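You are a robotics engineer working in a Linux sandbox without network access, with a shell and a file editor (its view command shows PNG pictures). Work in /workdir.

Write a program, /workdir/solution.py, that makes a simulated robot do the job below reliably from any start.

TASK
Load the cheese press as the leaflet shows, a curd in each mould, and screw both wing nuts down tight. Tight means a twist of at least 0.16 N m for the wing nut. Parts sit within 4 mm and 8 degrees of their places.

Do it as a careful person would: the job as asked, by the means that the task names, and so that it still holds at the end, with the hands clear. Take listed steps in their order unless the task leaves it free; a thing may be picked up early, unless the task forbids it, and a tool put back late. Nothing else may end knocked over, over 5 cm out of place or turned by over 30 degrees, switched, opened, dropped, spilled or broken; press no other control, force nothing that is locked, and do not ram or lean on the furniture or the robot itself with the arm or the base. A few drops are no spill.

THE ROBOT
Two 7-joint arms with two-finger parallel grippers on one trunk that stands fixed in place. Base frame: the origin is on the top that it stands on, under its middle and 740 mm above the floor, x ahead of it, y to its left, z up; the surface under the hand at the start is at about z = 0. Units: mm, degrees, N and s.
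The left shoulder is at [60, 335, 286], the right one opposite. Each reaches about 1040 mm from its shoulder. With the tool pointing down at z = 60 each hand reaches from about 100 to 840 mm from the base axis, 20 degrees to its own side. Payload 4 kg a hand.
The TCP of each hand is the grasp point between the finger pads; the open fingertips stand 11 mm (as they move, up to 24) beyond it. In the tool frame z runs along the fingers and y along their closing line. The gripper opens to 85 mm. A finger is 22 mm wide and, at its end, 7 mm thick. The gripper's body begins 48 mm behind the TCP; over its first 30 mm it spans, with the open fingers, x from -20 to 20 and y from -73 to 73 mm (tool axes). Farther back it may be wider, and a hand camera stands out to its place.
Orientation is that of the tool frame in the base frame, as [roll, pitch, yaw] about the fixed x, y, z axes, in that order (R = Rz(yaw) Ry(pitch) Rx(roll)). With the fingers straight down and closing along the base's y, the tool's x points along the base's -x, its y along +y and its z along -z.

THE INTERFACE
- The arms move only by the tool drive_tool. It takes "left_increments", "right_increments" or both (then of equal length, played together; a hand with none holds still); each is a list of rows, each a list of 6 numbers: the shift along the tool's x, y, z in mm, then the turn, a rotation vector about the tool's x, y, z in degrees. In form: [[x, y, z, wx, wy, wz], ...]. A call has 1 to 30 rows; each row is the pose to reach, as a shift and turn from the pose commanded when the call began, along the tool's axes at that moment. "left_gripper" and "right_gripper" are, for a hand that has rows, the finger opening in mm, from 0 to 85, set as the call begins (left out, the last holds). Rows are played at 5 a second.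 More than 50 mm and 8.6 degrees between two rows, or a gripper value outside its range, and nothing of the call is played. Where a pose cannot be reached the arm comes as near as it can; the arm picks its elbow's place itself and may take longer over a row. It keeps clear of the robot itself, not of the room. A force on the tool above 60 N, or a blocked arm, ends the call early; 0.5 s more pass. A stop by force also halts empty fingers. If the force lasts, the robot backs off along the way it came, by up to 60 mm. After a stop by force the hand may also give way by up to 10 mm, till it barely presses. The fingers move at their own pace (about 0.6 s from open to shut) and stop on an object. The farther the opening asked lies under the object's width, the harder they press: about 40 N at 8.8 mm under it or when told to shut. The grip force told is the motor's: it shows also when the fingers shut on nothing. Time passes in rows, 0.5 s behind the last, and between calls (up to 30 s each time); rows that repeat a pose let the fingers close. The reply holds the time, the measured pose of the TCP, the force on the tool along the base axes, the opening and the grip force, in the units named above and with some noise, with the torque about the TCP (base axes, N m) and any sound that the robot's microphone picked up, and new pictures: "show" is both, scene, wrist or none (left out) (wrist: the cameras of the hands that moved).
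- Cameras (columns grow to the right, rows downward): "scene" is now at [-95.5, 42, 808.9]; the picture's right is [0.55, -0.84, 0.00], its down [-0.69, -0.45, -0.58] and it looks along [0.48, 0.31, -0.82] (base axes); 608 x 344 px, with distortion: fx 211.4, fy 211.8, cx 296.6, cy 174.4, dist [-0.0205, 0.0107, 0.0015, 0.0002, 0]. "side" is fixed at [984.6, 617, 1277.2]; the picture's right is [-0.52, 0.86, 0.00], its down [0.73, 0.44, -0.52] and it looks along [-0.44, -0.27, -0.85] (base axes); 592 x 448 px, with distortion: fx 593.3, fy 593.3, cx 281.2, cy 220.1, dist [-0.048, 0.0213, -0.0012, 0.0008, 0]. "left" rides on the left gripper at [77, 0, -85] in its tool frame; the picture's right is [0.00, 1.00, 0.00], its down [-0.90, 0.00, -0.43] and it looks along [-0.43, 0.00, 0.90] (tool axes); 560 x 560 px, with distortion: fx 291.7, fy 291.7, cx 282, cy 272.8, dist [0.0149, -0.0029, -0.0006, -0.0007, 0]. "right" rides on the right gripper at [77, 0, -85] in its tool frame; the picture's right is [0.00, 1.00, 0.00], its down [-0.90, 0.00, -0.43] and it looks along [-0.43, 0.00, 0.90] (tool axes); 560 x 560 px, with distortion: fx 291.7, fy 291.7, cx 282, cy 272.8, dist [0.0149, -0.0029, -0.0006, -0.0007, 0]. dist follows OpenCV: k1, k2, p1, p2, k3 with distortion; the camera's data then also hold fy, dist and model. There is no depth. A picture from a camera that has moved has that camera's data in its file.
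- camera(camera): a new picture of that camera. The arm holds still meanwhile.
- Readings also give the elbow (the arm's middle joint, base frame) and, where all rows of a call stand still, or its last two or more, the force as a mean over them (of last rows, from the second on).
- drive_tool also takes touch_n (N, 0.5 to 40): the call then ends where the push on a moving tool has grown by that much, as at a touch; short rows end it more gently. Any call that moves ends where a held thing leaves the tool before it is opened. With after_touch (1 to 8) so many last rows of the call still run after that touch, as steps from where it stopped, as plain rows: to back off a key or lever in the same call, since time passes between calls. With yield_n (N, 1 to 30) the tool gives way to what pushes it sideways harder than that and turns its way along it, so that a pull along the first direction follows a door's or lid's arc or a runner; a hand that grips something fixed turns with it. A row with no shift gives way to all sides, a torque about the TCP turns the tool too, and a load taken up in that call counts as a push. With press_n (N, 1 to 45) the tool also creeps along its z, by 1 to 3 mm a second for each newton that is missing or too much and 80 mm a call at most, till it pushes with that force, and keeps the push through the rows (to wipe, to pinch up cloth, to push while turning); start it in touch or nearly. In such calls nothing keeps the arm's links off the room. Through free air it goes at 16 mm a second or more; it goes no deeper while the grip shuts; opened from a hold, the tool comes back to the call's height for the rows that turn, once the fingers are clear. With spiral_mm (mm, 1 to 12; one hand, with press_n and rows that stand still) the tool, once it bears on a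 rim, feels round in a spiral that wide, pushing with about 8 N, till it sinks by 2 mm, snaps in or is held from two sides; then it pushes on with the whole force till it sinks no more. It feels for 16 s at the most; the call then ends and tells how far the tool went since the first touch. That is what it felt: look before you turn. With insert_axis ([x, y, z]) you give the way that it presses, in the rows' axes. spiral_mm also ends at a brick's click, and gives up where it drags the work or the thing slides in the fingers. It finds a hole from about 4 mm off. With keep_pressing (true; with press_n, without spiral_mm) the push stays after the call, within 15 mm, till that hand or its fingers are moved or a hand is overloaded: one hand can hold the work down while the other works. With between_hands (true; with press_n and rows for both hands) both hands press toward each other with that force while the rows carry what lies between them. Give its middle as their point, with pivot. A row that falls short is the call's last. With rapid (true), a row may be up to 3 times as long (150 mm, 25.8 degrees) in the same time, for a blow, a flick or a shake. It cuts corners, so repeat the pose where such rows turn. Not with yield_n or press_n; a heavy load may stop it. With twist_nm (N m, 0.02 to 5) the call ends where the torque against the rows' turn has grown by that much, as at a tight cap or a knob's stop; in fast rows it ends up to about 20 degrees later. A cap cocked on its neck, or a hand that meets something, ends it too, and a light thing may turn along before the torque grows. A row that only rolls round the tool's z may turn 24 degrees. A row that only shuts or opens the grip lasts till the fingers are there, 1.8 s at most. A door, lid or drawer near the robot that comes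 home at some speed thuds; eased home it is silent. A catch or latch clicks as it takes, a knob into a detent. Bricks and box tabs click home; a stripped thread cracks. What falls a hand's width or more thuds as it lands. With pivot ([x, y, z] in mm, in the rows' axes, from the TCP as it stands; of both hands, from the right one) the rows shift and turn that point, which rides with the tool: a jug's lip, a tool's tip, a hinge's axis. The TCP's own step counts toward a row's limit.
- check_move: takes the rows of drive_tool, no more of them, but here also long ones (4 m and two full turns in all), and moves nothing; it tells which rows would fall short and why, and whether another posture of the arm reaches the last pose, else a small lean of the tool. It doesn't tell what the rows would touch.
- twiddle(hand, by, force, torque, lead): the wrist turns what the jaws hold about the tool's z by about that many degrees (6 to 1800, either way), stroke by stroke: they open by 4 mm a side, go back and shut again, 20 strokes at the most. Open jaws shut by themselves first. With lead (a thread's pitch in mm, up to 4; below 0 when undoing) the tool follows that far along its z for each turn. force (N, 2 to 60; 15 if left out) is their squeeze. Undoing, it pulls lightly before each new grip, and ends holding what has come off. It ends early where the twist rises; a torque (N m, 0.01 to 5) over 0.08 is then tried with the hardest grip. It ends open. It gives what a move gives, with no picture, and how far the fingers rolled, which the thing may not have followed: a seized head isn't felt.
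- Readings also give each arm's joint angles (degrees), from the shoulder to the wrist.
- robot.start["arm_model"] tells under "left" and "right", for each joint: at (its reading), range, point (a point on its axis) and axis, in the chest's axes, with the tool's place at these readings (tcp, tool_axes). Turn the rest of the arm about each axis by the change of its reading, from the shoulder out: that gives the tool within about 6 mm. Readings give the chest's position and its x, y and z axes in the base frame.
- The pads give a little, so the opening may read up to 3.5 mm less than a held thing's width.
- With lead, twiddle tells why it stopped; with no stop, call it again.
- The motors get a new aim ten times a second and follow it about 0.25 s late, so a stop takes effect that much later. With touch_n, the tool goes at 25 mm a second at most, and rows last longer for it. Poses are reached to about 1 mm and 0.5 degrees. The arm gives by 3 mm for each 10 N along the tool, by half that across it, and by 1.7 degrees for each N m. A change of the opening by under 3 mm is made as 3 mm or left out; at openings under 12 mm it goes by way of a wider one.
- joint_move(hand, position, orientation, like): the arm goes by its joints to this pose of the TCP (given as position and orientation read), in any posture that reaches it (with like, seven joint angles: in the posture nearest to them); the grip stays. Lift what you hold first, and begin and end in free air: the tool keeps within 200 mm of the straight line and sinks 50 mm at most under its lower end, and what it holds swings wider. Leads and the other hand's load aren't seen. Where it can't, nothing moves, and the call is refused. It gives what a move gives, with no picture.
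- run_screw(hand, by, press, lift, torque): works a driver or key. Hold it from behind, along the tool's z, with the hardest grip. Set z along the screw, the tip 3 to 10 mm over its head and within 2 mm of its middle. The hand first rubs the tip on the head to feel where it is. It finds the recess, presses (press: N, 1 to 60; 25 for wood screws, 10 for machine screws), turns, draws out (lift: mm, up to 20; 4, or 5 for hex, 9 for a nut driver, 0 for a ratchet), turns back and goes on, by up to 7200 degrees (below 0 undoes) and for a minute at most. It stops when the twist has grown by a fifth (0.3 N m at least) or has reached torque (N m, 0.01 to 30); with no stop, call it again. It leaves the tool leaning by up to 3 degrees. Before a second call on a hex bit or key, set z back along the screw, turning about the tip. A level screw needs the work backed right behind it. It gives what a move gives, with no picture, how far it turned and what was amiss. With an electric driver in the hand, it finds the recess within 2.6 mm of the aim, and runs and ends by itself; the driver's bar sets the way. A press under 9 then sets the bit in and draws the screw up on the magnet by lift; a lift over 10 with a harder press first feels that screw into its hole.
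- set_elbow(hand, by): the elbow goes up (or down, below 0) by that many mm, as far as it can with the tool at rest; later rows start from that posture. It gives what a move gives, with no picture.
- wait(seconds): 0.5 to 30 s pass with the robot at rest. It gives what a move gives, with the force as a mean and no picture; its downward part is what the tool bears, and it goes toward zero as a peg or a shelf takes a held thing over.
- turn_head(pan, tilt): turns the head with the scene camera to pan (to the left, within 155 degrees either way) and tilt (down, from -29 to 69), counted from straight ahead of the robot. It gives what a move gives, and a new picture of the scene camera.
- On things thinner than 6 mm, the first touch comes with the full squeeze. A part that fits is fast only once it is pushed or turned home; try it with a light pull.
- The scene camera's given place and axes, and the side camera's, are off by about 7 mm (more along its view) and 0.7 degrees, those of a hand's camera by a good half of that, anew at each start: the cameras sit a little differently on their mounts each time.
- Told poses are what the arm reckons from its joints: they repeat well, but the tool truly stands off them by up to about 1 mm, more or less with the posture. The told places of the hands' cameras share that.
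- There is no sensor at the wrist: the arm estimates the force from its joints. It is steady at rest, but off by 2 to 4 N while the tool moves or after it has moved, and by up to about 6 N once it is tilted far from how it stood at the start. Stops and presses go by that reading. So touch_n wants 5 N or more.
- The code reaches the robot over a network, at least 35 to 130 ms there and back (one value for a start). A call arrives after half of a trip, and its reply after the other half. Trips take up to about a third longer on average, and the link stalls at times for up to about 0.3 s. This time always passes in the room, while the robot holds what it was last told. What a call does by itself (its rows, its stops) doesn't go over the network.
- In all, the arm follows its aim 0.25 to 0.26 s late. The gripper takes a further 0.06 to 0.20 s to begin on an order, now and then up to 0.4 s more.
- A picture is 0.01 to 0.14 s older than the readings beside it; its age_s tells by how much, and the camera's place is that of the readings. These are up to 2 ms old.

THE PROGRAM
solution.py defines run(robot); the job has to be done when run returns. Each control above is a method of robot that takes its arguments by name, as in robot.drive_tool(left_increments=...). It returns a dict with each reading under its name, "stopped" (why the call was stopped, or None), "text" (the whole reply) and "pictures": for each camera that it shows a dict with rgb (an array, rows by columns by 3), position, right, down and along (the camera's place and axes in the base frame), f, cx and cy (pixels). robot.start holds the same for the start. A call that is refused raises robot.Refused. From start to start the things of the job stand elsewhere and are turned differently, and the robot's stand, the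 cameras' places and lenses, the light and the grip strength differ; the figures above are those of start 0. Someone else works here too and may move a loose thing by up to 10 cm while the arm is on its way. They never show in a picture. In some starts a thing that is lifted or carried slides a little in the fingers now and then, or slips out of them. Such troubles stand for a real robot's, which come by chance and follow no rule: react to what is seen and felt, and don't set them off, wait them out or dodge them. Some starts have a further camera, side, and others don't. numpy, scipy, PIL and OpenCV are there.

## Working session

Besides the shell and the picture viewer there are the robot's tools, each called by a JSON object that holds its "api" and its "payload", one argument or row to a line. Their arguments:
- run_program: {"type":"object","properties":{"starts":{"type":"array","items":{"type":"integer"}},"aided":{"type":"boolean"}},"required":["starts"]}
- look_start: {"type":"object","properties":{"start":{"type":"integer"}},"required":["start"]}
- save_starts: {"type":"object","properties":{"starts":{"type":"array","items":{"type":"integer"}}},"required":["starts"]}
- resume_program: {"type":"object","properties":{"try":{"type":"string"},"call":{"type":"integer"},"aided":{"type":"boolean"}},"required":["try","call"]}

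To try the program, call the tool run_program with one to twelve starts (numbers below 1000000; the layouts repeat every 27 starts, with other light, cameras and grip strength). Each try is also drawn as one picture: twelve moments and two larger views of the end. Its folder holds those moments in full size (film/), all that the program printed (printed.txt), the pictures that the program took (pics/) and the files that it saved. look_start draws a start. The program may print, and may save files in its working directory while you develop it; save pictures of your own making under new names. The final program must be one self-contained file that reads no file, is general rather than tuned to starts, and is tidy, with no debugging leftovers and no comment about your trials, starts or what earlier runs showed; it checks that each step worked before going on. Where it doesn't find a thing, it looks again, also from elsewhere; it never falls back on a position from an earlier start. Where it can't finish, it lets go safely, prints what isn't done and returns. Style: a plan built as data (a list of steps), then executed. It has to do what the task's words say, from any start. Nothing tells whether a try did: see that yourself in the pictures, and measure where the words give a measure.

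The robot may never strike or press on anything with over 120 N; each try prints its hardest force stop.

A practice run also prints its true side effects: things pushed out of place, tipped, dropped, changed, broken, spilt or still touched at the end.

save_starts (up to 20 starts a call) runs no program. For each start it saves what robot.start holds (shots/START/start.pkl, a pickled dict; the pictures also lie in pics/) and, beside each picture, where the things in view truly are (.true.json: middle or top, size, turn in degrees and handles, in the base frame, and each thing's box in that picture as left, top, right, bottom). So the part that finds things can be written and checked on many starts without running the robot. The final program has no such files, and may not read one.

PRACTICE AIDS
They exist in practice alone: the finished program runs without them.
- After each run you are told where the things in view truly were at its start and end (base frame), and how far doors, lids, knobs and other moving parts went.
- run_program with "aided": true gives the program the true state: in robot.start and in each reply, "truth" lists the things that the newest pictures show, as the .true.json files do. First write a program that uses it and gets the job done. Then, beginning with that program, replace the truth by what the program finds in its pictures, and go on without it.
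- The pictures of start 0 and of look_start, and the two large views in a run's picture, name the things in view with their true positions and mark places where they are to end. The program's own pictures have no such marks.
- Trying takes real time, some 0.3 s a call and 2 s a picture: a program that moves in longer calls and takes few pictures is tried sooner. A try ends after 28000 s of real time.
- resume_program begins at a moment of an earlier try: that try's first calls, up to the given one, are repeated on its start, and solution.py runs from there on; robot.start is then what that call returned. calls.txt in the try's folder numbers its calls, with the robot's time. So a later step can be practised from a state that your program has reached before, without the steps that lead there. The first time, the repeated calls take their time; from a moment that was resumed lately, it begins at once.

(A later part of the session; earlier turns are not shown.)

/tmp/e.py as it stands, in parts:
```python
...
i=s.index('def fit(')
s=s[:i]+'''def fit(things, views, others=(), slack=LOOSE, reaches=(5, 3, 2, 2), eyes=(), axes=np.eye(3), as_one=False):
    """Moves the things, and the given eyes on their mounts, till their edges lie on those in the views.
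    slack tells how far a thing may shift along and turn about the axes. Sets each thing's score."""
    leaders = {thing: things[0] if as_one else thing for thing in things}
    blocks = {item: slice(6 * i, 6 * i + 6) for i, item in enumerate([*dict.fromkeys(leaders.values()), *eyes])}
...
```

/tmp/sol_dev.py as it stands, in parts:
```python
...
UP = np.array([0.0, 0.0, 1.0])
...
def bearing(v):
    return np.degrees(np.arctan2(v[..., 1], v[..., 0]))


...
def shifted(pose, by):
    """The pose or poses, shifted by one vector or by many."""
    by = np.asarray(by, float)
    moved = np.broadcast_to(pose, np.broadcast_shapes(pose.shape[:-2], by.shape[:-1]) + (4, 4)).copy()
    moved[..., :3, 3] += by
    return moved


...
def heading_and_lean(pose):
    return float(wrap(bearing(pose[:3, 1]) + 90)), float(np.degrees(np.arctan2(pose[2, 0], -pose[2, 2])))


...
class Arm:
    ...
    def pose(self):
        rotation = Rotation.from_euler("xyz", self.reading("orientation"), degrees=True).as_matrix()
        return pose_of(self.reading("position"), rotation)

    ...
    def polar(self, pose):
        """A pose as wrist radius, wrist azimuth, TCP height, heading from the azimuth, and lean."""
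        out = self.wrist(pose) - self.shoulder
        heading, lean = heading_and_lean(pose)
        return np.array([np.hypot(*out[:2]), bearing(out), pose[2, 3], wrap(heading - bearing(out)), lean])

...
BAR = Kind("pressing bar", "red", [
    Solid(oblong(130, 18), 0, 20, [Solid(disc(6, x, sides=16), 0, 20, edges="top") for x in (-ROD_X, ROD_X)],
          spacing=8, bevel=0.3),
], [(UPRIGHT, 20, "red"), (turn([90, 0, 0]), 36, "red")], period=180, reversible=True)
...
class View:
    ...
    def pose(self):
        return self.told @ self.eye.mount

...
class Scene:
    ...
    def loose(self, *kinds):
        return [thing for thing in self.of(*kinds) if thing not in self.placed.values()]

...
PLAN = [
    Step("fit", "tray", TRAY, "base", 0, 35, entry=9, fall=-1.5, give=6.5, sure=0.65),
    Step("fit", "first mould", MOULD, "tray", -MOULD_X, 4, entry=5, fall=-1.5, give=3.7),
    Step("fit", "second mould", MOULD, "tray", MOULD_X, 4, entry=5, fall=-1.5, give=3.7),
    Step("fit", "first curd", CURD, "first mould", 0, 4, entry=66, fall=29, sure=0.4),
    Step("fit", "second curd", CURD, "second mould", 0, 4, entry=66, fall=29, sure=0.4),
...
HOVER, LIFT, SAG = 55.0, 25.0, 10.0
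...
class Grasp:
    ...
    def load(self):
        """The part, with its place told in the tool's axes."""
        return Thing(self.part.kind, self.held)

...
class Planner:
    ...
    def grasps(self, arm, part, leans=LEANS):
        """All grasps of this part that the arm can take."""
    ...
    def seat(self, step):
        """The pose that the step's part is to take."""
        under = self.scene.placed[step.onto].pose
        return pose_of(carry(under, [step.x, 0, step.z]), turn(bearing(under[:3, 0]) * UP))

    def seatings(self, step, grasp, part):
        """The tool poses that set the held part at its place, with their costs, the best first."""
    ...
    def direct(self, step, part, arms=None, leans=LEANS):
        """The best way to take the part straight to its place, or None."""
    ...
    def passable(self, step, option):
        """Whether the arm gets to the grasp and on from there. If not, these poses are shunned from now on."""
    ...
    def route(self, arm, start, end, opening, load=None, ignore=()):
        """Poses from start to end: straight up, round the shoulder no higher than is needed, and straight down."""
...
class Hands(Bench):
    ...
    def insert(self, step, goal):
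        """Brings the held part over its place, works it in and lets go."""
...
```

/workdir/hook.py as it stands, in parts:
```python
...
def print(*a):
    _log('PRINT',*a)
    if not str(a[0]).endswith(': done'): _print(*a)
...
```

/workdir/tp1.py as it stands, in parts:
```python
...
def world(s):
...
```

```bash
cd /workdir && cat src/h_job.py; cat hook.py
```

```text
# ---------------------------------------------------------------- handling the parts

FIRST_LOOK = 120.0
# How a part may have moved in the fingers, on its way or in a try that failed: mm ahead, mm down, degrees round the
# pads, and by how much that has to fit the picture better than no move.
SLID = [*[(0, down, 0, 0.1) for down in (3, 6, 9, 12)], *[(ahead, 0, 0, 0.2) for ahead in (-8, -4, 4, 8)]]
BUMPED = [*[(0, down, 0, 0.18) for down in (-4, 4, 8)], *[(ahead, 0, 0, 0.08) for ahead in (-3, 3)],
          *[(0, 0, angle, 0.08) for angle in (-18, -12, -6, 6, 12, 18)]]
# Where a part is offered to its place, one try after the other: mm ahead and mm sideways.
OFFERS = [(0, 0), (0, 0), (1.8, 0), (-1.8, 0), (0, 1.8), (0, -1.8)]
RUBS = (2.8, 4.0)


def seen_in_hand(load, view, moves):
    """The pose of a held part in the tool's axes, as the hand's camera shows it."""
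    close = view.from_tool()
    axes = np.array([np.cross(close.up, [0, 1, 0]), [0, 1, 0], -close.up]).T
    overhang = np.sign(load.middle[1]) * (abs(load.middle[1]) > 20)     # a part held by its edge sags as it slides
    play, pivot = 0.18 if load.kind.radius < 50 else FIXED, (load.kind.radius / 100) ** 2
    tries = []
    for ahead, down, angle, handicap in [(0, 0, 0, 0), *moves]:
        pose = nudged(load.pose, load.middle, np.r_[axes @ [ahead, 0, down], axes @ [overhang * down / 2, 0, 0]])
        pads = min(load.middle[2], 12) * UP
        seen = replace(load, pose=nudged(pose, pads, np.array([0, 0, 0, 0, angle, 0])))
        slack = (FIXED, 0.3, 3) if down else (3 if ahead else play, 0.3, FIXED)
        fit([seen], [close], (), (*slack, 1 if overhang else FIXED, 2 if angle else pivot, FIXED), (8, 5, 3, 2), axes=axes)
        if not handicap or np.abs(seen.corners - load.corners).max() > 1.5:
            tries.append(replace(seen, score=seen.score - handicap))
    return max(tries, key=merit).pose


class Hands(Bench):
    """Picks parts up, sets them down and fits them."""

    def holding(self):
        arm, width = self.working, self.grasp.hold.width
        return arm.reading("grasp_force") > 1 and max(0.65 * width - 0.5, 1.2) < arm.width < width + 4

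    def lower(self, goal, touch=7.0, slowly=0.0):
        """Goes down to the goal, feeling its way, the first stretch slowly. Returns how far over it the hand was stopped."""
        arm, height = self.working, np.inf
        while height - arm.aim[2, 3] > 1.5:
            height = arm.aim[2, 3]
            between = shifted(goal, max(0, height - slowly - goal[2, 3]) * UP)
            stopped = arm.play(straight(arm.aim, between, 1.25) + straight(between, goal, 5), touch_n=touch)
            if stopped and self.grasp and not self.holding():
                raise Dropped("it slipped out of the fingers")
            if not stopped or arm.aim[2, 3] < goal[2, 3] + 1:
                break
        return arm.aim[2, 3] - goal[2, 3]

    def approach(self, grasp):
        """Hovers over the part and looks at it twice on the way. Returns the grasp for the part as it is seen."""
        arm, part, views = grasp.arm, grasp.part, []
        high = self.planner.headroom(arm, grasp.pose, grasp.opening, FIRST_LOOK)
        self.travel(arm, shifted(grasp.pose, max(high, HOVER) * UP), grasp.opening)
        for next_height in (HOVER, grasp.depth):
            views.append(self.look())
            before = part.pose
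            if self.scene.refine(part, views[-1:], (8, 5, 3, 2)):
                self.scene.refine(part, views)
                grasp = grasp.following(before)
            else:
                part.pose = before
                self.miss(part)
            arm.move(shifted(grasp.pose, next_height * UP), 20)
        return grasp

    def pick(self, grasp):
        """Grips the part and lifts it."""
        arm, grasp = grasp.arm, self.approach(grasp)
        arm.settle()
        if self.lower(grasp.pose) < 2.5:
            arm.settle()
            arm.grip(grasp.hold.shut)
            if grasp.part.kind is CURD and arm.reading("grasp_force") < 2.6:
                arm.grip(grasp.hold.shut + 4)
                arm.grip(grasp.hold.shut - 1.3)
            self.grasp = grasp
            if self.holding():
                self.scene.things.remove(grasp.part)
                return arm.move(shifted(arm.aim, LIFT * UP), 10)
            self.grasp = None
            arm.grip(grasp.opening)
        self.planner.shun(arm, grasp.pose)
        arm.move(shifted(grasp.pose, HOVER * UP), 15)
        self.astray = grasp.part
        raise Trouble("the fingers did not get hold of it")

    def let_go(self, lift):
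        """Opens the fingers, notes where the part was left and goes straight up."""
        arm, grasp = self.working, self.grasp
        grasp.part.pose = arm.pose @ grasp.held
        self.scene.things.append(grasp.part)
        self.grasp = None
        arm.grip(grasp.release)
        arm.play(straight(arm.aim, shifted(arm.aim, lift * UP), 12))

    def set_down(self, goal):
        """Sets the held part on the table."""
        part = self.grasp.part
        self.travel(self.working, shifted(goal, LIFT * UP))
        self.lower(goal)
        self.let_go(HOVER)
        if part.tilt < 50:
            part.pose = part.kind.resting(UPRIGHT, *part.middle[:2], bearing(part.pose[:3, 0]))

    def take_aim(self, step, goal, moves):
        """Hovers where the held part is seen to be in line with its place. Returns the pose at which it is in."""
        arm, grasp = self.working, self.grasp
        for _ in range(3):
            if not self.holding():
                raise Dropped("it slipped out of the fingers")
            view = self.look()
            if step.kind is not SPRING:     # a coil looks the same at any depth in the fingers
                grasp.held = seen_in_hand(grasp.load, view, moves)
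                view.load = [Thing(step.kind, view.tool @ grasp.held)]
            if not self.scene.fit_press([view], self.scene.placed[step.onto]):
                self.miss(self.scene.placed["base"])
            goal, before = self.planner.aimed(step, grasp, goal), goal
            if np.linalg.norm(goal[:3, 3] - before[:3, 3]) < 2.2 and angle_between(goal[:3, :3], before[:3, :3]) < 1.5:
                break
            arm.move(shifted(goal, step.over * UP), 10)
        return goal

    def insert(self, step, goal):
        """Brings the held part over its place, works it in and lets go."""
        arm = self.working
        self.travel(arm, shifted(goal, step.over * UP))
        for number, (ahead, sideways) in enumerate(OFFERS if step.kind is NUT else OFFERS[:4]):
            goal = self.take_aim(step, goal, BUMPED if number else SLID)
            heading = heading_and_lean(goal)[0]
            went_in = self.offer(step, shifted(goal, ahead * level(heading) + sideways * level(heading + 90)))
            held_fast = not went_in and arm.play(straight(arm.aim, shifted(goal, step.over * UP), 5), touch_n=15)
            if went_in or held_fast:
                return self.let_go(goal[2, 3] + step.over + 15 - arm.aim[2, 3])
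        raise Trouble("it would not go in")

    def offer(self, step, goal):
        """One try at getting the part in. Returns whether it is in, or may have fallen in."""
        try:
            if self.lower(shifted(goal, (step.entry - step.fall + 5) * UP)) < 1:
                self.working.settle()
            return self.start_thread(goal) if step.kind is NUT else self.feel_in(step, goal)
        except Dropped:
            return not self.holding()

    def feel_in(self, step, goal):
        """Lowers the part. Where it bears on a rim, it is rubbed round in a small circle till it drops in."""
        arm, short = self.working, self.lower(goal, slowly=10)
        for number, radius in enumerate(RUBS):
            if short < step.give and (number or not step.snug):
                break
            centre = shifted(goal, max(0, short - 1.5) * UP)
            arm.follow([*shifted(centre, radius * level(np.arange(0, 400, 30))), centre])
            short = self.lower(goal, 5, slowly=5)
        return short < step.give

    def start_thread(self, goal):
        """Sets the nut on the rod, gives it most of a turn and tries it with a light pull."""
        arm = self.working
        self.lower(shifted(goal, -4 * UP), 5, slowly=9)
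        start, axis = arm.aim, (arm.aim @ self.grasp.held)[:3, 3]
        turns = np.arange(7.5, START_TURN + 1, 7.5)
        arm.play([nudged(start, axis, np.r_[np.zeros(5), -angle]) for angle in turns], press_n=5)
        eased, forces = shifted(arm.aim, 1.5 * UP), []
        for lift in (0, 3.5, 5.5, 7.5):
            arm.play([shifted(eased, lift * UP)], rest=3)
            forces.append(arm.reading("ft_force")[2])
            if forces[0] - forces[-1] > 7:
                arm.play([eased])
                return True
        arm.play(arm.arc(arm.aim, shifted(start, 7 * UP)))
        return False

    def run_down(self, nut, bottom):
        """Screws the nut down stroke by stroke, with the fingers astride its hub. Returns whether it came tight."""
        place = np.r_[nut.pose[:2, 3], ROD_TOP + 1 + fingertip(STRADDLE)]
        arm, start = self.planner.turning_start(place, self.working)

        def hand():
            return wrap(start - 140 - heading_and_lean(arm.aim)[0]) + 140

        def wings():
            return (start - bearing(nut.pose[:3, 0]) + 10) % 180 - 10

        if arm is not self.working or np.linalg.norm(arm.aim[:2, 3] - place[:2]) > 10:
            self.travel(arm, tool_pose(place + 40 * UP, start - wings()), CLEAR_OF_WINGS)
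        arm.move(tool_pose(place, start - hand()), 10, CLEAR_OF_WINGS)
        tight = False
        for _ in range(18):
            arm.aim = tool_pose(place, start - hand())
            arm.roll(wings() - hand(), 22)
            arm.grip(STRADDLE)
            stopped = arm.roll(STROKE - wings(), 20 if nut.pose[2, 3] > bottom + 2.7 else 8, twist_nm=0.35)
            twist = self.twist_on() if stopped else 0
            turned = hand() - WING_PLAY - wings()
            nut.pose = nudged(nut.pose, nut.middle, np.r_[0, 0, -PITCH * turned / 360, 0, 0, -turned])
            if twist > TIGHT:
                arm.roll(-10, 5, rest=3)
                tight = twist - arm.reading("wrist_torque")[2] > 2 * LEAST_TWIST
            arm.grip(CLEAR_OF_WINGS)
            if tight:
                break
        arm.move(shifted(arm.aim, 45 * UP), 15)
        return tight

    def twist_on(self):
        """Turns on in small steps till the twist at rest says that the nut is tight. Returns that twist."""
        arm = self.working
        for _ in range(16):
            if arm.reading("wrist_torque")[2] > TIGHT:
                break
            arm.roll(1.5, 1.5, rest=3)
        return arm.reading("wrist_torque")[2]

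    def empty_hand(self):
        """Sets down what the working hand still holds after a trouble."""
        for _ in range(3):
            if self.grasp and self.holding():
                with suppress(Trouble):
                    self.set_down(self.planner.anywhere(self.grasp))
        if self.grasp and self.holding():
            with suppress(Dropped):
                self.lower(shifted(self.working.aim, -hand_over_table(self.working.aim, self.grasp.release) * UP))
                self.let_go(HOVER)
        if self.grasp:
            self.working.grip(self.grasp.release)
            self.grasp = None


# ---------------------------------------------------------------- carrying out the plan

ATTEMPTS = 12


class Job(Hands):
    """Carries out the steps of a plan and checks each of them."""

    def __init__(self, robot, plan):
        super().__init__(robot)
        self.plan, self.done = plan, set()

    @property
    def pending(self):
        return [step for step in self.plan if step not in self.done]

    def carry_out(self):
        self.survey()
        actions, attempts = {"fit": self.fit_part, "tighten": self.tighten}, dict.fromkeys(self.plan, 0)
        while self.pending:
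            step = self.pending[0]
            attempts[step] += 1
            if attempts[step] > ATTEMPTS:
                raise Trouble(f"no way was found to {step}")
            try:
                if self.astray:
                    self.track_down(self.astray)
                if actions[step.action](step):
                    self.done.add(step)
                    self.vouched = None
            except Lost:
                raise
            except Trouble as trouble:
                print(f"{step}: {trouble}")
                self.empty_hand()

    def fit_part(self, step):
        """Takes a part to its place, or else to a spot from which it can be taken there. Returns whether it is in place."""
        if len(self.scene.of(step.kind)) < step.kind.count:
            self.scene.things.append(self.find(step.kind, self.working.aim[:3, 3] * [1, 1, 0]))
        option = self.planner.choose(step, self.scene.loose(step.kind))
        if not option:
            self.planner.shunned.clear()
            for part in self.scene.loose(step.kind):
                self.track_down(part)
            raise Trouble("no hand can take it as it lies")
        self.pick(option.grasp)
        if not option.final:
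            self.set_down(option.goal)
            return False
        self.insert(step, option.goal)
        if not self.in_place(step, option.grasp.part):
            raise Trouble("it does not sit at its place")
        self.scene.placed[step.name] = option.grasp.part
        return True

    def tighten(self, step):
        """Screws a nut down. Returns whether it is down and tight; a nut that has come off is fitted anew."""
        nut = self.scene.placed[step.name]
        if self.run_down(nut, step.z):
            return nut.pose[2, 3] < step.z + 2 or self.in_place(step, nut)
        if not self.in_place(step, nut):
            del self.scene.placed[step.name]
            self.done = {other for other in self.done if other.name != step.name}
        raise Trouble("it does not come tight")

    def seated(self, step, part, views):
        """The part, fitted to the views as if it sat at its place."""
        self.scene.fit_press(views, self.scene.placed["base"])
        seen = Thing(part.kind, pose_of(self.planner.seat(step)[:3, 3], turn(bearing(part.pose[:3, 0]) * UP)))
        fit([seen], views, self.scene.besides(part), on_level(3, 10))
        return seen

    def near_place(self, step, part):
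        seat = Thing(part.kind, self.planner.seat(step))
        return (np.linalg.norm(part.middle[:2] - seat.middle[:2]) < 4 and part.tilt < 8
                and abs(part.corners[:, 2].max() - seat.corners[:, 2].max()) < 3)

    def in_place(self, step, part):
        """Looks where the part has ended up, from more sides where one leaves a doubt. Returns whether it is in place."""
        views, others = [self.look()], self.scene.besides(part)
        seen = self.seated(step, part, views)
        if seen.score < step.sure or not self.near_place(step, seen):
            views += self.views_of(seen.middle, 2)
            seen = self.seated(step, part, views)
        if seen.score < step.sure:
            askew = right_way_round(rock(seen, views, others), views, others)
            seen = askew if askew.score > seen.score + 0.15 else seen
        part.pose = seen.pose
        if seen.score < 0.7 * step.sure:
            self.track_down(part)
        if not self.near_place(step, part):
            return False
        part.pose = pose_of([*part.middle[:2], self.planner.seat(step)[2, 3]], turn(bearing(part.pose[:3, 0]) * UP))
        return True


def run(robot):
    job = Job(robot, PLAN)
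    try:
        job.carry_out()
        print("The press is loaded and both wing nuts are tight.")
    except Trouble as trouble:
        print(f"Stopped: {trouble}. Not done: {', '.join(map(str, job.pending))}.")
    with suppress(Trouble):
        job.empty_hand()
        job.park()

import pickle, sys, time, traceback
np.set_printoptions(suppress=True, precision=1, linewidth=220)
_N={'cheese follower':FOLLOWER,'cheese mould':MOULD,'cheese press base':BASE,'coil spring':SPRING,'fresh curd':CURD,'leaflet':LEAFLET,'pressing bar':BAR,'thick washer':WASHER,'whey tray':TRAY,'wing nut':NUT,'slate board':SLATE,'peg board':PEG_BOARD}
class _D: trail=[]; calls=0; pics=0; truth=[]; states=[]; job=None; f=None; t=0
def _log(*a):
    if _D.f is None: _D.f=open('log.txt','w')
    _D.f.write(f'[{_D.calls} p{_D.pics} {_D.t:.0f}s] '+' '.join(f'{x:.2f}' if isinstance(x,float) else str(x) for x in a)+'\n'); _D.f.flush()
_print=print
def print(*a):
    _log('PRINT',*a)
    if not str(a[0]).endswith(': done'): _print(*a)
_call=Link.call
def _c(self,name,**k):
    r=_call(self,name,**k); _D.calls+=1; _D.t=r.get('time',_D.t)
    if r.get('pictures'): _D.pics+=1; _D.truth=r.get('truth',[])
    if r.get('stopped'): _log('  stop',r['stopped'][:70],'z',[r[s+'_position'][2] for s in('left','right')])
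    if name=='check_move' and 'fall short' in r['text']: _log('  check',r['text'][:300])
    _D.trail.append({'name':name,'args':{a:b for a,b in k.items() if 'incre' not in a},**{a:b for a,b in r.items() if a not in('pictures','truth','text')},**({'text':r['text']} if name=='set_elbow' else {})})
    for key in r:
        if 'sound' in key or 'heard' in key: _log('  sound',r[key])
    return r
Link.call=_c
def _err(th):
    c=[t for t in _D.truth if _N[t['name']] is th.kind]
    if not c: return ''
    t=min(c,key=lambda t:np.linalg.norm(th.middle-t['centre']))
    m=th.middle if th.kind is not BASE else np.r_[th.middle[:2],t['centre'][2]]
    return f"err {m-t['centre']} ttilt {t['tilt']}"+(f" dyaw {(bearing(th.pose[:3,0])-t['yaw']+45)%90-45:.1f}" if th.kind.period else '')
_look=Bench.look
def _l(self):
    v=_look(self); sc=self.scene; names={id(t):n for n,t in sc.placed.items()}; fr=sys._getframe(1); st=[]
    while fr: st.append(fr.f_code.co_name); fr=fr.f_back
    _D.states.append(dict(call=_D.calls,pic=_D.pics,by=[s for s in st if s[0] not in'_<'][:3],side=self.working.side,tool=v.tool,mount=v.eye.mount.copy(),tints=None,
        things=[(t.kind.name,t.pose.copy(),names.get(id(t))) for t in sc.things],held=self.grasp and (self.grasp.part.kind.name,self.grasp.held.copy()),truth=_D.truth,step=getattr(_D,'step',None)))
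    pickle.dump(_D.states,open('states.pkl','wb')) if _D.pics%25==0 else 0
    return v
Bench.look=_l
def _wrap(cls,name,before=None,after=None):
    f=getattr(cls,name)
    def _g(self,*a,**k):
        b=before(self,*a,**k) if before else None
        r=f(self,*a,**k)
        if after: after(self,r,b,*a,**k)
        return r
    setattr(cls,name,_g)
def _adv(s,step): _D.step=step.name; _log('=====',step)
_wrap(Job,'fit_part',_adv); _wrap(Job,'tighten',_adv,lambda s,r,b,step:_log(' tight',r,s.scene.placed[step.name].pose[:3,3]))
_wrap(Bench,'survey',None,lambda s,r,b:_log('survey',len(s.scene.things),[k.name for k in s.scene.missing()],[e.mount[:3,3] for e in s.eyes.values()]))
_wrap(Planner,'choose',None,lambda s,r,b,*a:r and _log('plan',r.grasp.arm.side,r.grasp.part.middle,'tilt',round(r.grasp.part.tilt),'hl',np.array(heading_and_lean(r.grasp.pose)),'final' if r.final else r.goal[:3,3],'hl',np.array(heading_and_lean(r.goal)),float(r.cost)))
_wrap(Scene,'refine',lambda s,t,*a:t.middle,lambda s,r,b,t,v,*a:_D.states and _D.states[-1]['by'][0]=='approach' and len(a)>0 and _log(' refine',t.kind.name,float(t.score),t.middle-b,'tilt',float(t.tilt),_err(t)))
_wrap(Hands,'pick',None,lambda s,r,b,*a:_log(' picked w',s.working.width,'F',s.working.reading('grasp_force'),'strain',float(s.working.strain())))
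_fit=fit
def fit(things,*a,**k):
    _fit(things,*a,**k); _D.scores=[*getattr(_D,'scores',[])[-14:],[t.score for t in things]]
_sih=seen_in_hand
def seen_in_hand(load,view,m):
    p=_sih(load,view,m); sc=[x[0] for x in _D.scores[-len(m)-1:]]
    _log(' hold',float(sc[0]),*[float(max([0]+[c for c,h in zip(sc[1:],m) if h[i]])) for i in (1,0,2)],'d',carry(p,load.kind.middle)-load.middle,'rot',Rotation.from_matrix(p[:3,:3]@load.pose[:3,:3].T).as_rotvec(degrees=True),_err(Thing(load.kind,view.tool@p))); return p
_wrap(Scene,'fit_press',lambda s,v,u:u.middle,lambda s,r,b,v,u:_log(' press',r,*[f'{max(x):.2f}/{sum(x):.2f}' for x in _D.scores[-2-(r and u.kind is not BASE):]],u.kind.name,'d',(u.middle-b)[:2],_err(u)))
_wrap(Hands,'lower',None,lambda s,r,b,*a,**k:(abs(r)>.01 or k) and _log(' lower',k,float(r),'F',s.working.reading('ft_force')))
_wrap(Hands,'offer',None,lambda s,r,b,*a,**k:r or _log(' OFFER failed'))
_wrap(Job,'seated',None,lambda s,r,b,step,p,v:_log(' seated',len(v),float(r.score),r.pose[:3,3]-s.planner.seat(step)[:3,3],_err(r)))
_rock=rock
def rock(t,*a):
    r=_rock(t,*a)
    if sys._getframe(1).f_code.co_name=='in_place': _log(' askew',float(r.score),r.middle-t.middle,float(r.tilt))
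    return r
_wrap(Hands,'start_thread',None,lambda s,r,b,*a:_log(' thread',r,s.working.pose[:3,3],s.working.reading('ft_force')))
_wrap(Arm,'roll',None,lambda s,r,b,by,*a,**k:(by>0 or by==-10) and _log(' roll',float(by),'Tz',s.reading('wrist_torque')[2],'w',s.width,'q7',s.reading('joint angles')[6],s.reading('ft_force')))
_wrap(Arm,'play',None,lambda s,r,b,p,*a,**k:k.get('rest')==3 and sys._getframe(2).f_code.co_name=='start_thread' and _log('  rest',s.pose[:3,3],s.reading('ft_force')))
_wrap(Scene,'search',None,lambda s,r,b,kind,v,around,radius,*a:_log(' search',kind.name,len(v),radius,r and (r.middle,round(r.tilt),round(r.score,2),round(r.look,2),_err(r))))
_run=run
def run(robot):
    t0=time.process_time()
    try: _run(robot)
    except Exception: _log(traceback.format_exc()); _print(traceback.format_exc()[-600:])
    finally:
        pickle.dump(_D.states,open('states.pkl','wb')); pickle.dump(_D.trail,open('trail.pkl','wb')); _log('END cpu',time.process_time()-t0)
```

```bash
cd /workdir && cat tp1.py dev.py; cat /tmp/tp1.txt | tail -n +10 | cut -c1-200
```

```text
from dev import *
import pickle
def layout(s):
    T={}
    fs=glob.glob(f'shots/{s}/pics/*.true.json')
    for t in [t for f in fs for t in json.load(open(f))['things']]+[t for f in glob.glob(f'runs/019_start{s+27}/survey.json') for t in json.load(open(f))['truth']]: T[t['name'],tuple(t['centre'])]=t
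    out=[]
    for t in T.values():
        k=NAMES[t['name']]; R=turn([90,0,0]) if k is NUT else ON_SIDE if t['tilt']==90 else UPRIGHT
        z=max(0,t['foot_top_z'][0]) if t['tilt'] in(0,90) else 8
        out.append(Thing(k,k.resting(R,*t['centre'][:2],t['yaw'],z)))
    return out
def world(s):
    rob=types.SimpleNamespace(start=pickle.load(open(f'shots/{s}/start.pkl','rb')),Refused=Exception)
    link=Link(rob); arms=[Arm(link,x) for x in('left','right')]
    sc=Scene([a.shoulder for a in arms]); sc.things=layout(s)
    hull=cv2.convexHull(np.concatenate([t.corners[:,:2] for t in sc.things]).astype(np.float32))
    im=np.zeros((500,400),np.uint8); cv2.fillConvexPoly(im,((hull+[200,1000])/4).astype(np.int32),1)
    d=4*(cv2.distanceTransform(im,cv2.DIST_L2,5)-cv2.distanceTransform(1-im,cv2.DIST_L2,5))+70
    sc.on_table=lambda P:sample(d,(P[...,:2]+[200,1000])/4)
    sc.placed['base']=sc.of(BASE)[0]
    return sc,arms,Planner(sc,arms)
if __name__=='__main__':
  for s in map(int,sys.argv[1:]):
    sc,arms,pl=world(s); t0=time.time(); out=[]; tr=0
    for step in [s for s in PLAN if s.action=="fit"]:
        o=''
        for k in range(4):
            c=pl.choose(step,sc.loose(step.kind))
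            if c is None: o+='FAIL'; part=sc.loose(step.kind)[0]; break
            g=c.grasp; part=g.part; a=g.arm; lean=heading_and_lean(g.pose)[1]; t1=time.time()
            try:
                pl.route(a,a.parking,shifted(g.pose,HOVER*UP),g.opening)
                r=pl.route(a,shifted(g.pose,20*UP),shifted(c.goal,(step.entry-step.fall+25 if c.final else 20)*UP),g.hold.width,Thing(part.kind,g.held),[part]); 
                h=max(carry(p@g.held,part.kind.corners)[:,2].min() for p in r)-(step.entry+25+pl.seat(step)[2,3] if c.final else 87)
            except Trouble: h=999
            tr+=time.time()-t1
            o+=a.side[0].upper()+(f'{lean:.0f}' if abs(lean)>1 else '')+(f'^{h:.0f}' if h>45 else '')
            if c.final: o+=f'({c.cost:.0f})' if c.cost>3.5 else ''; break
            o+='>'; l=c.goal@g.held; part.pose=part.kind.resting(UPRIGHT,*carry(l,part.kind.middle)[:2],bearing(l[:3,0])) if l[2,2]>.5 else l
        part.pose=pl.seat(step); sc.placed[step.name]=part; out.append(step.kind.name.split()[-1][:2]+':'+o)
    print(s,f'{time.time()-t0:.0f}s/{tr:.0f}',*out,flush=True)
import glob,json,sys,time,types,numpy as np,cv2
np.set_printoptions(suppress=True,precision=2,linewidth=200)
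src=''.join(open(f).read() for f in sorted(glob.glob('/workdir/src/*.py')))
open('/tmp/sol_dev.py','w').write(src); sys.path.insert(0,'/tmp')
from sol_dev import *
import sol_dev as S
from cam import hcat,vcat
NAMES={'cheese follower':FOLLOWER,'cheese mould':MOULD,'cheese press base':BASE,'coil spring':SPRING,'fresh curd':CURD,'leaflet':LEAFLET,'pressing bar':BAR,'thick washer':WASHER,'whey tray':TRAY,'wing nut':NUT,'slate board':SLATE,'peg board':PEG_BOARD}
def picture(f):
    d=json.load(open(f.replace('.png','.json'))); d['rgb']=cv2.imread(f)[...,::-1]; return d
def new_eyes(): return {'left':Eye(3,.4),'right':Eye(3,.4),'scene':Eye(7,.7)}
def load(run,eyes=None,first=1,last=10**6):
    eyes=eyes or new_eyes(); V=[]
    for f in sorted(glob.glob(f'{run}/pics/*.png'),key=lambda f:int(f.split('/')[-1].split('_')[0])):
        n,c=f.split('/')[-1][:-4].split('_')
        if first<=int(n)<=last and c in eyes:
            v=View(picture(f),eyes[c],np.eye(4) if c!='scene' else None); v.file=f; v.cam=c; v.n=int(n); V.append(v)
    return eyes,V
def truth(run):
    out=[]
    for t in json.load(open(run+'/survey.json'))['truth']:
        k=NAMES[t['name']]; R=turn([90,0,0]) if k is NUT else ON_SIDE if t['tilt']==90 else UPRIGHT
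        th=Thing(k,k.resting(R,*t['centre'][:2],t['yaw'],t['foot_top_z'][0])); th.t=t; out.append(th)
    return out
def draw(view,things,scale=1,col=(0,255,0),reach=None):
    im=cv2.resize(view.rgb[...,::-1].copy(),None,fx=scale,fy=scale,interpolation=cv2.INTER_CUBIC)
    for t in things:
        tr=trace(t,view,[o for o in things if o is not t],reach or 2)
        if tr is None: continue
        for (u,v),o,s in zip(view.project(tr[0])[0],tr[2],tr[3]):
            c=col if (s>.5 and abs(o)<1.2) else (0,0,255)
            cv2.circle(im,(int(((u+.5)*scale-.5)*8),int(((v+.5)*scale-.5)*8)),4 if scale>1 else 1,c,-1,shift=3)
    return im
def crop(view,things,thing,size=250,half=None):
    uv,l=view.project(thing.middle); h=half or max(20,int(thing.kind.radius*1.3*view.lens[0,0]/l[2])); s=size/(2*h)
    return cv2.getRectSubPix(draw(view,things,s),(size,size),tuple(map(float,(uv+.5)*s-.5)))
9 13s/1 tr:R mo:R12 mo:R-12 cu:L cu:L-12 fo:R fo:L ba:R-12 sp:L sp:R wa:R wa:R nu:R-45>L nu:R-35>L-35>R
10 14s/3 tr:R^156 mo:R mo:L12 cu:L cu:L fo:R fo:R ba:R-12 sp:R sp:R12 wa:R12 wa:L24 nu:R-24^219>R nu:R>R-35>R
11 11s/1 tr:L mo:R24 mo:R-24 cu:R cu:L12 fo:L fo:R12 ba:R24 sp:R12 sp:L35 wa:R wa:R12 nu:R12>R-24>R nu:R45>R-35>R
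12 11s/1 tr:L12 mo:L mo:L12 cu:L cu:L fo:L fo:L ba:L sp:L sp:L12 wa:R12 wa:L nu:R-35>L nu:R-35>L
13 14s/3 tr:L12 mo:L12 mo:L12 cu:L cu:L12 fo:R12 fo:R12 ba:L sp:L sp:L wa:L12 wa:L nu:R-45>L nu:L-35>L
14 11s/1 tr:R12 mo:L mo:R-12 cu:R cu:R12 fo:R fo:L12 ba:R-12 sp:R sp:R-12 wa:R12 wa:R-12 nu:L-24>R nu:R-24>L
```

```bash
cd /workdir && cat > /tmp/b6.py <<'E'
import sys; sys.path.insert(0,'/workdir')
from tp1 import *
sc,arms,pl=world(6)
for step in PLAN[:7]:
    part=sc.loose(step.kind)[0]; part.pose=pl.seat(step); sc.placed[step.name]=part
step=PLAN[7]; part=sc.loose(BAR)[0]
for t in sc.things: print(t.kind.name,t.middle,bearing(t.pose[:3,0]))
for a in arms:
    gs=pl.grasps(a,part)
    print(a.side,[(np.round(heading_and_lean(g.pose)).tolist(),round(g.cost,1),[(round(c,1),np.round(heading_and_lean(p)).tolist()) for c,p in pl.seatings(step,g,part)]) for g in gs])
for k in range(4):
    o=pl.direct(step,part); g=o.grasp; a=g.arm
    print(a.side,heading_and_lean(g.pose),heading_and_lean(o.goal),o.cost,a.polar(g.pose),a.polar(o.goal))
    for f in (lambda:pl.route(a,a.parking,shifted(g.pose,HOVER*UP),g.opening),lambda:pl.route(a,shifted(g.pose,LIFT*UP),shifted(o.goal,step.over*UP),g.hold.width,g.load,[part])):
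        try: print(len(f()))
        except Trouble as e: print(e)
    pl.passable(step,o)
E
python /tmp/b6.py
```

```text
press base [318.  -13.  108.5] -91.0
whey tray [318. -13.  45.] -91.0
pressing bar [ 150. -352.   10.] 89.00000000000001
mould [318.7   26.99  74.  ] -91.0
curd [318.7   26.99  70.  ] -91.0
follower [318.7   26.99 119.  ] -91.0
spring [ 218.   -466.     19.35] 77.0
washer [ 340. -311.   12.] 174.0
mould [317.3  -52.99  74.  ] -91.0
curd [317.3  -52.99  70.  ] -91.0
follower [317.3  -52.99 119.  ] -91.0
spring [ 156.   -169.     19.35] 113.0
washer [ 224. -183.    4.] 159.0
wing nut [507.   -81.     9.58] -177.0
wing nut [ 479.   -158.      9.58] 145.0
slate [495. 253.   4.] -92.0
leaflet [ 546.   -445.    131.82] -95.0
peg board [ 343. -354.   12.] -86.0
left []
right []Traceback (most recent call last):
  File "/tmp/b6.py", line 12, in <module>
    o=pl.direct(step,part); g=o.grasp; a=g.arm
                              ^^^^^^^
AttributeError: 'NoneType' object has no attribute 'grasp'
```

```bash
cd /workdir && ls shots/6/pics; python - <<'E'
import pickle,numpy as np
s=pickle.load(open('shots/6/start.pkl','rb'))
print(s['arm_model']['right']['point'][:2], s['chest position'])
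import cv2
ims=[cv2.imread(f'shots/6/pics/000_{c}.png') for c in ('scene','side','right')]
ims=[i for i in ims if i is not None]
h=max(i.shape[0] for i in ims)
cv2.imwrite('/tmp/v.png',np.hstack([cv2.copyMakeBorder(i,0,h-i.shape[0],0,0,0) for i in ims]))
E
ls runs | grep -E "start(6|33|60)$"
```

```text
000_left.json
000_left.png
000_left.true.json
000_right.json
000_right.png
000_right.true.json
000_scene.json
000_scene.png
000_scene.true.json
000_side.json
000_side.png
000_side.true.json
[[60.0, -330.0, -128.3], [58.9, -335.3, 0.0]] [-0.1, -0.0, 285.9]
019_start33
```

View /tmp/v.png

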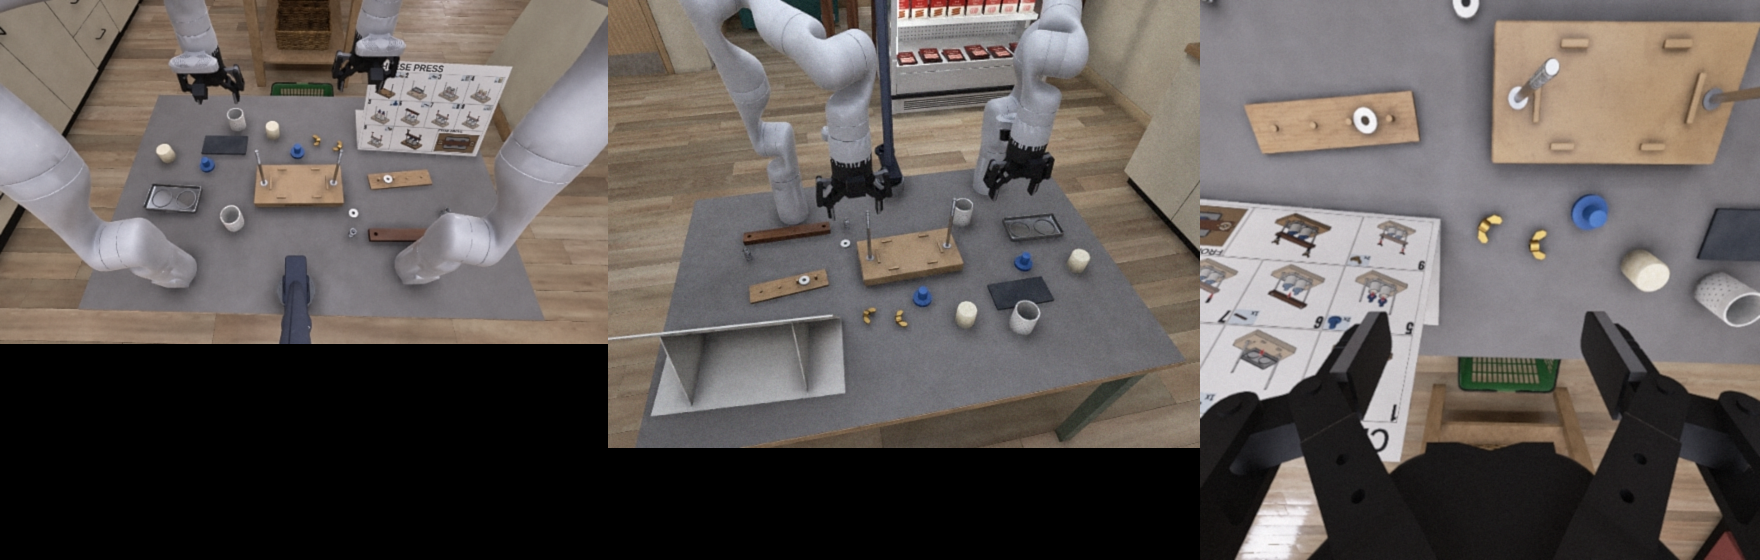

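```bash
cd /workdir; grep -n "BAR: Hold" -r src_old*/ ; cat /tmp/tp1.txt | tail -n +16 | cut -c1-200; ls runs
```

```text
src_old22/f_plan.py:56:    BAR: Hold(36, 26, 3, 20, 45),
15 17s/3 tr:R^66 mo:R mo:R12 cu:L cu:L fo:R fo:L ba:R-12 sp:R sp:R12 wa:R12 wa:L24 nu:R-45>L nu:L-12^123>L-45>R
16 12s/1 tr:L mo:L mo:L12 cu:R cu:L fo:R12 fo:L ba:L sp:L sp:L wa:R12 wa:L24 nu:R-35>L nu:L-24>R
002_start1
004_start1
005_start1
006_start1
007_start1
008_start1
009_start1
010_start1
011_start1
012_start1
013_start1
014_start1
015_start1
016_start1
017_start1
018_start0
018_start18
018_start5
019_start27
019_start28
019_start29
019_start30
019_start31
019_start32
019_start33
019_start34
019_start35
019_start36
019_start37
019_start38
020_start0
020_start10
020_start2
021_start1
021_start3
021_start4
021_start7
022_start39
022_start4
022_start40
022_start41
022_start42
022_start7
023_start55
023_start59
023_start65
```

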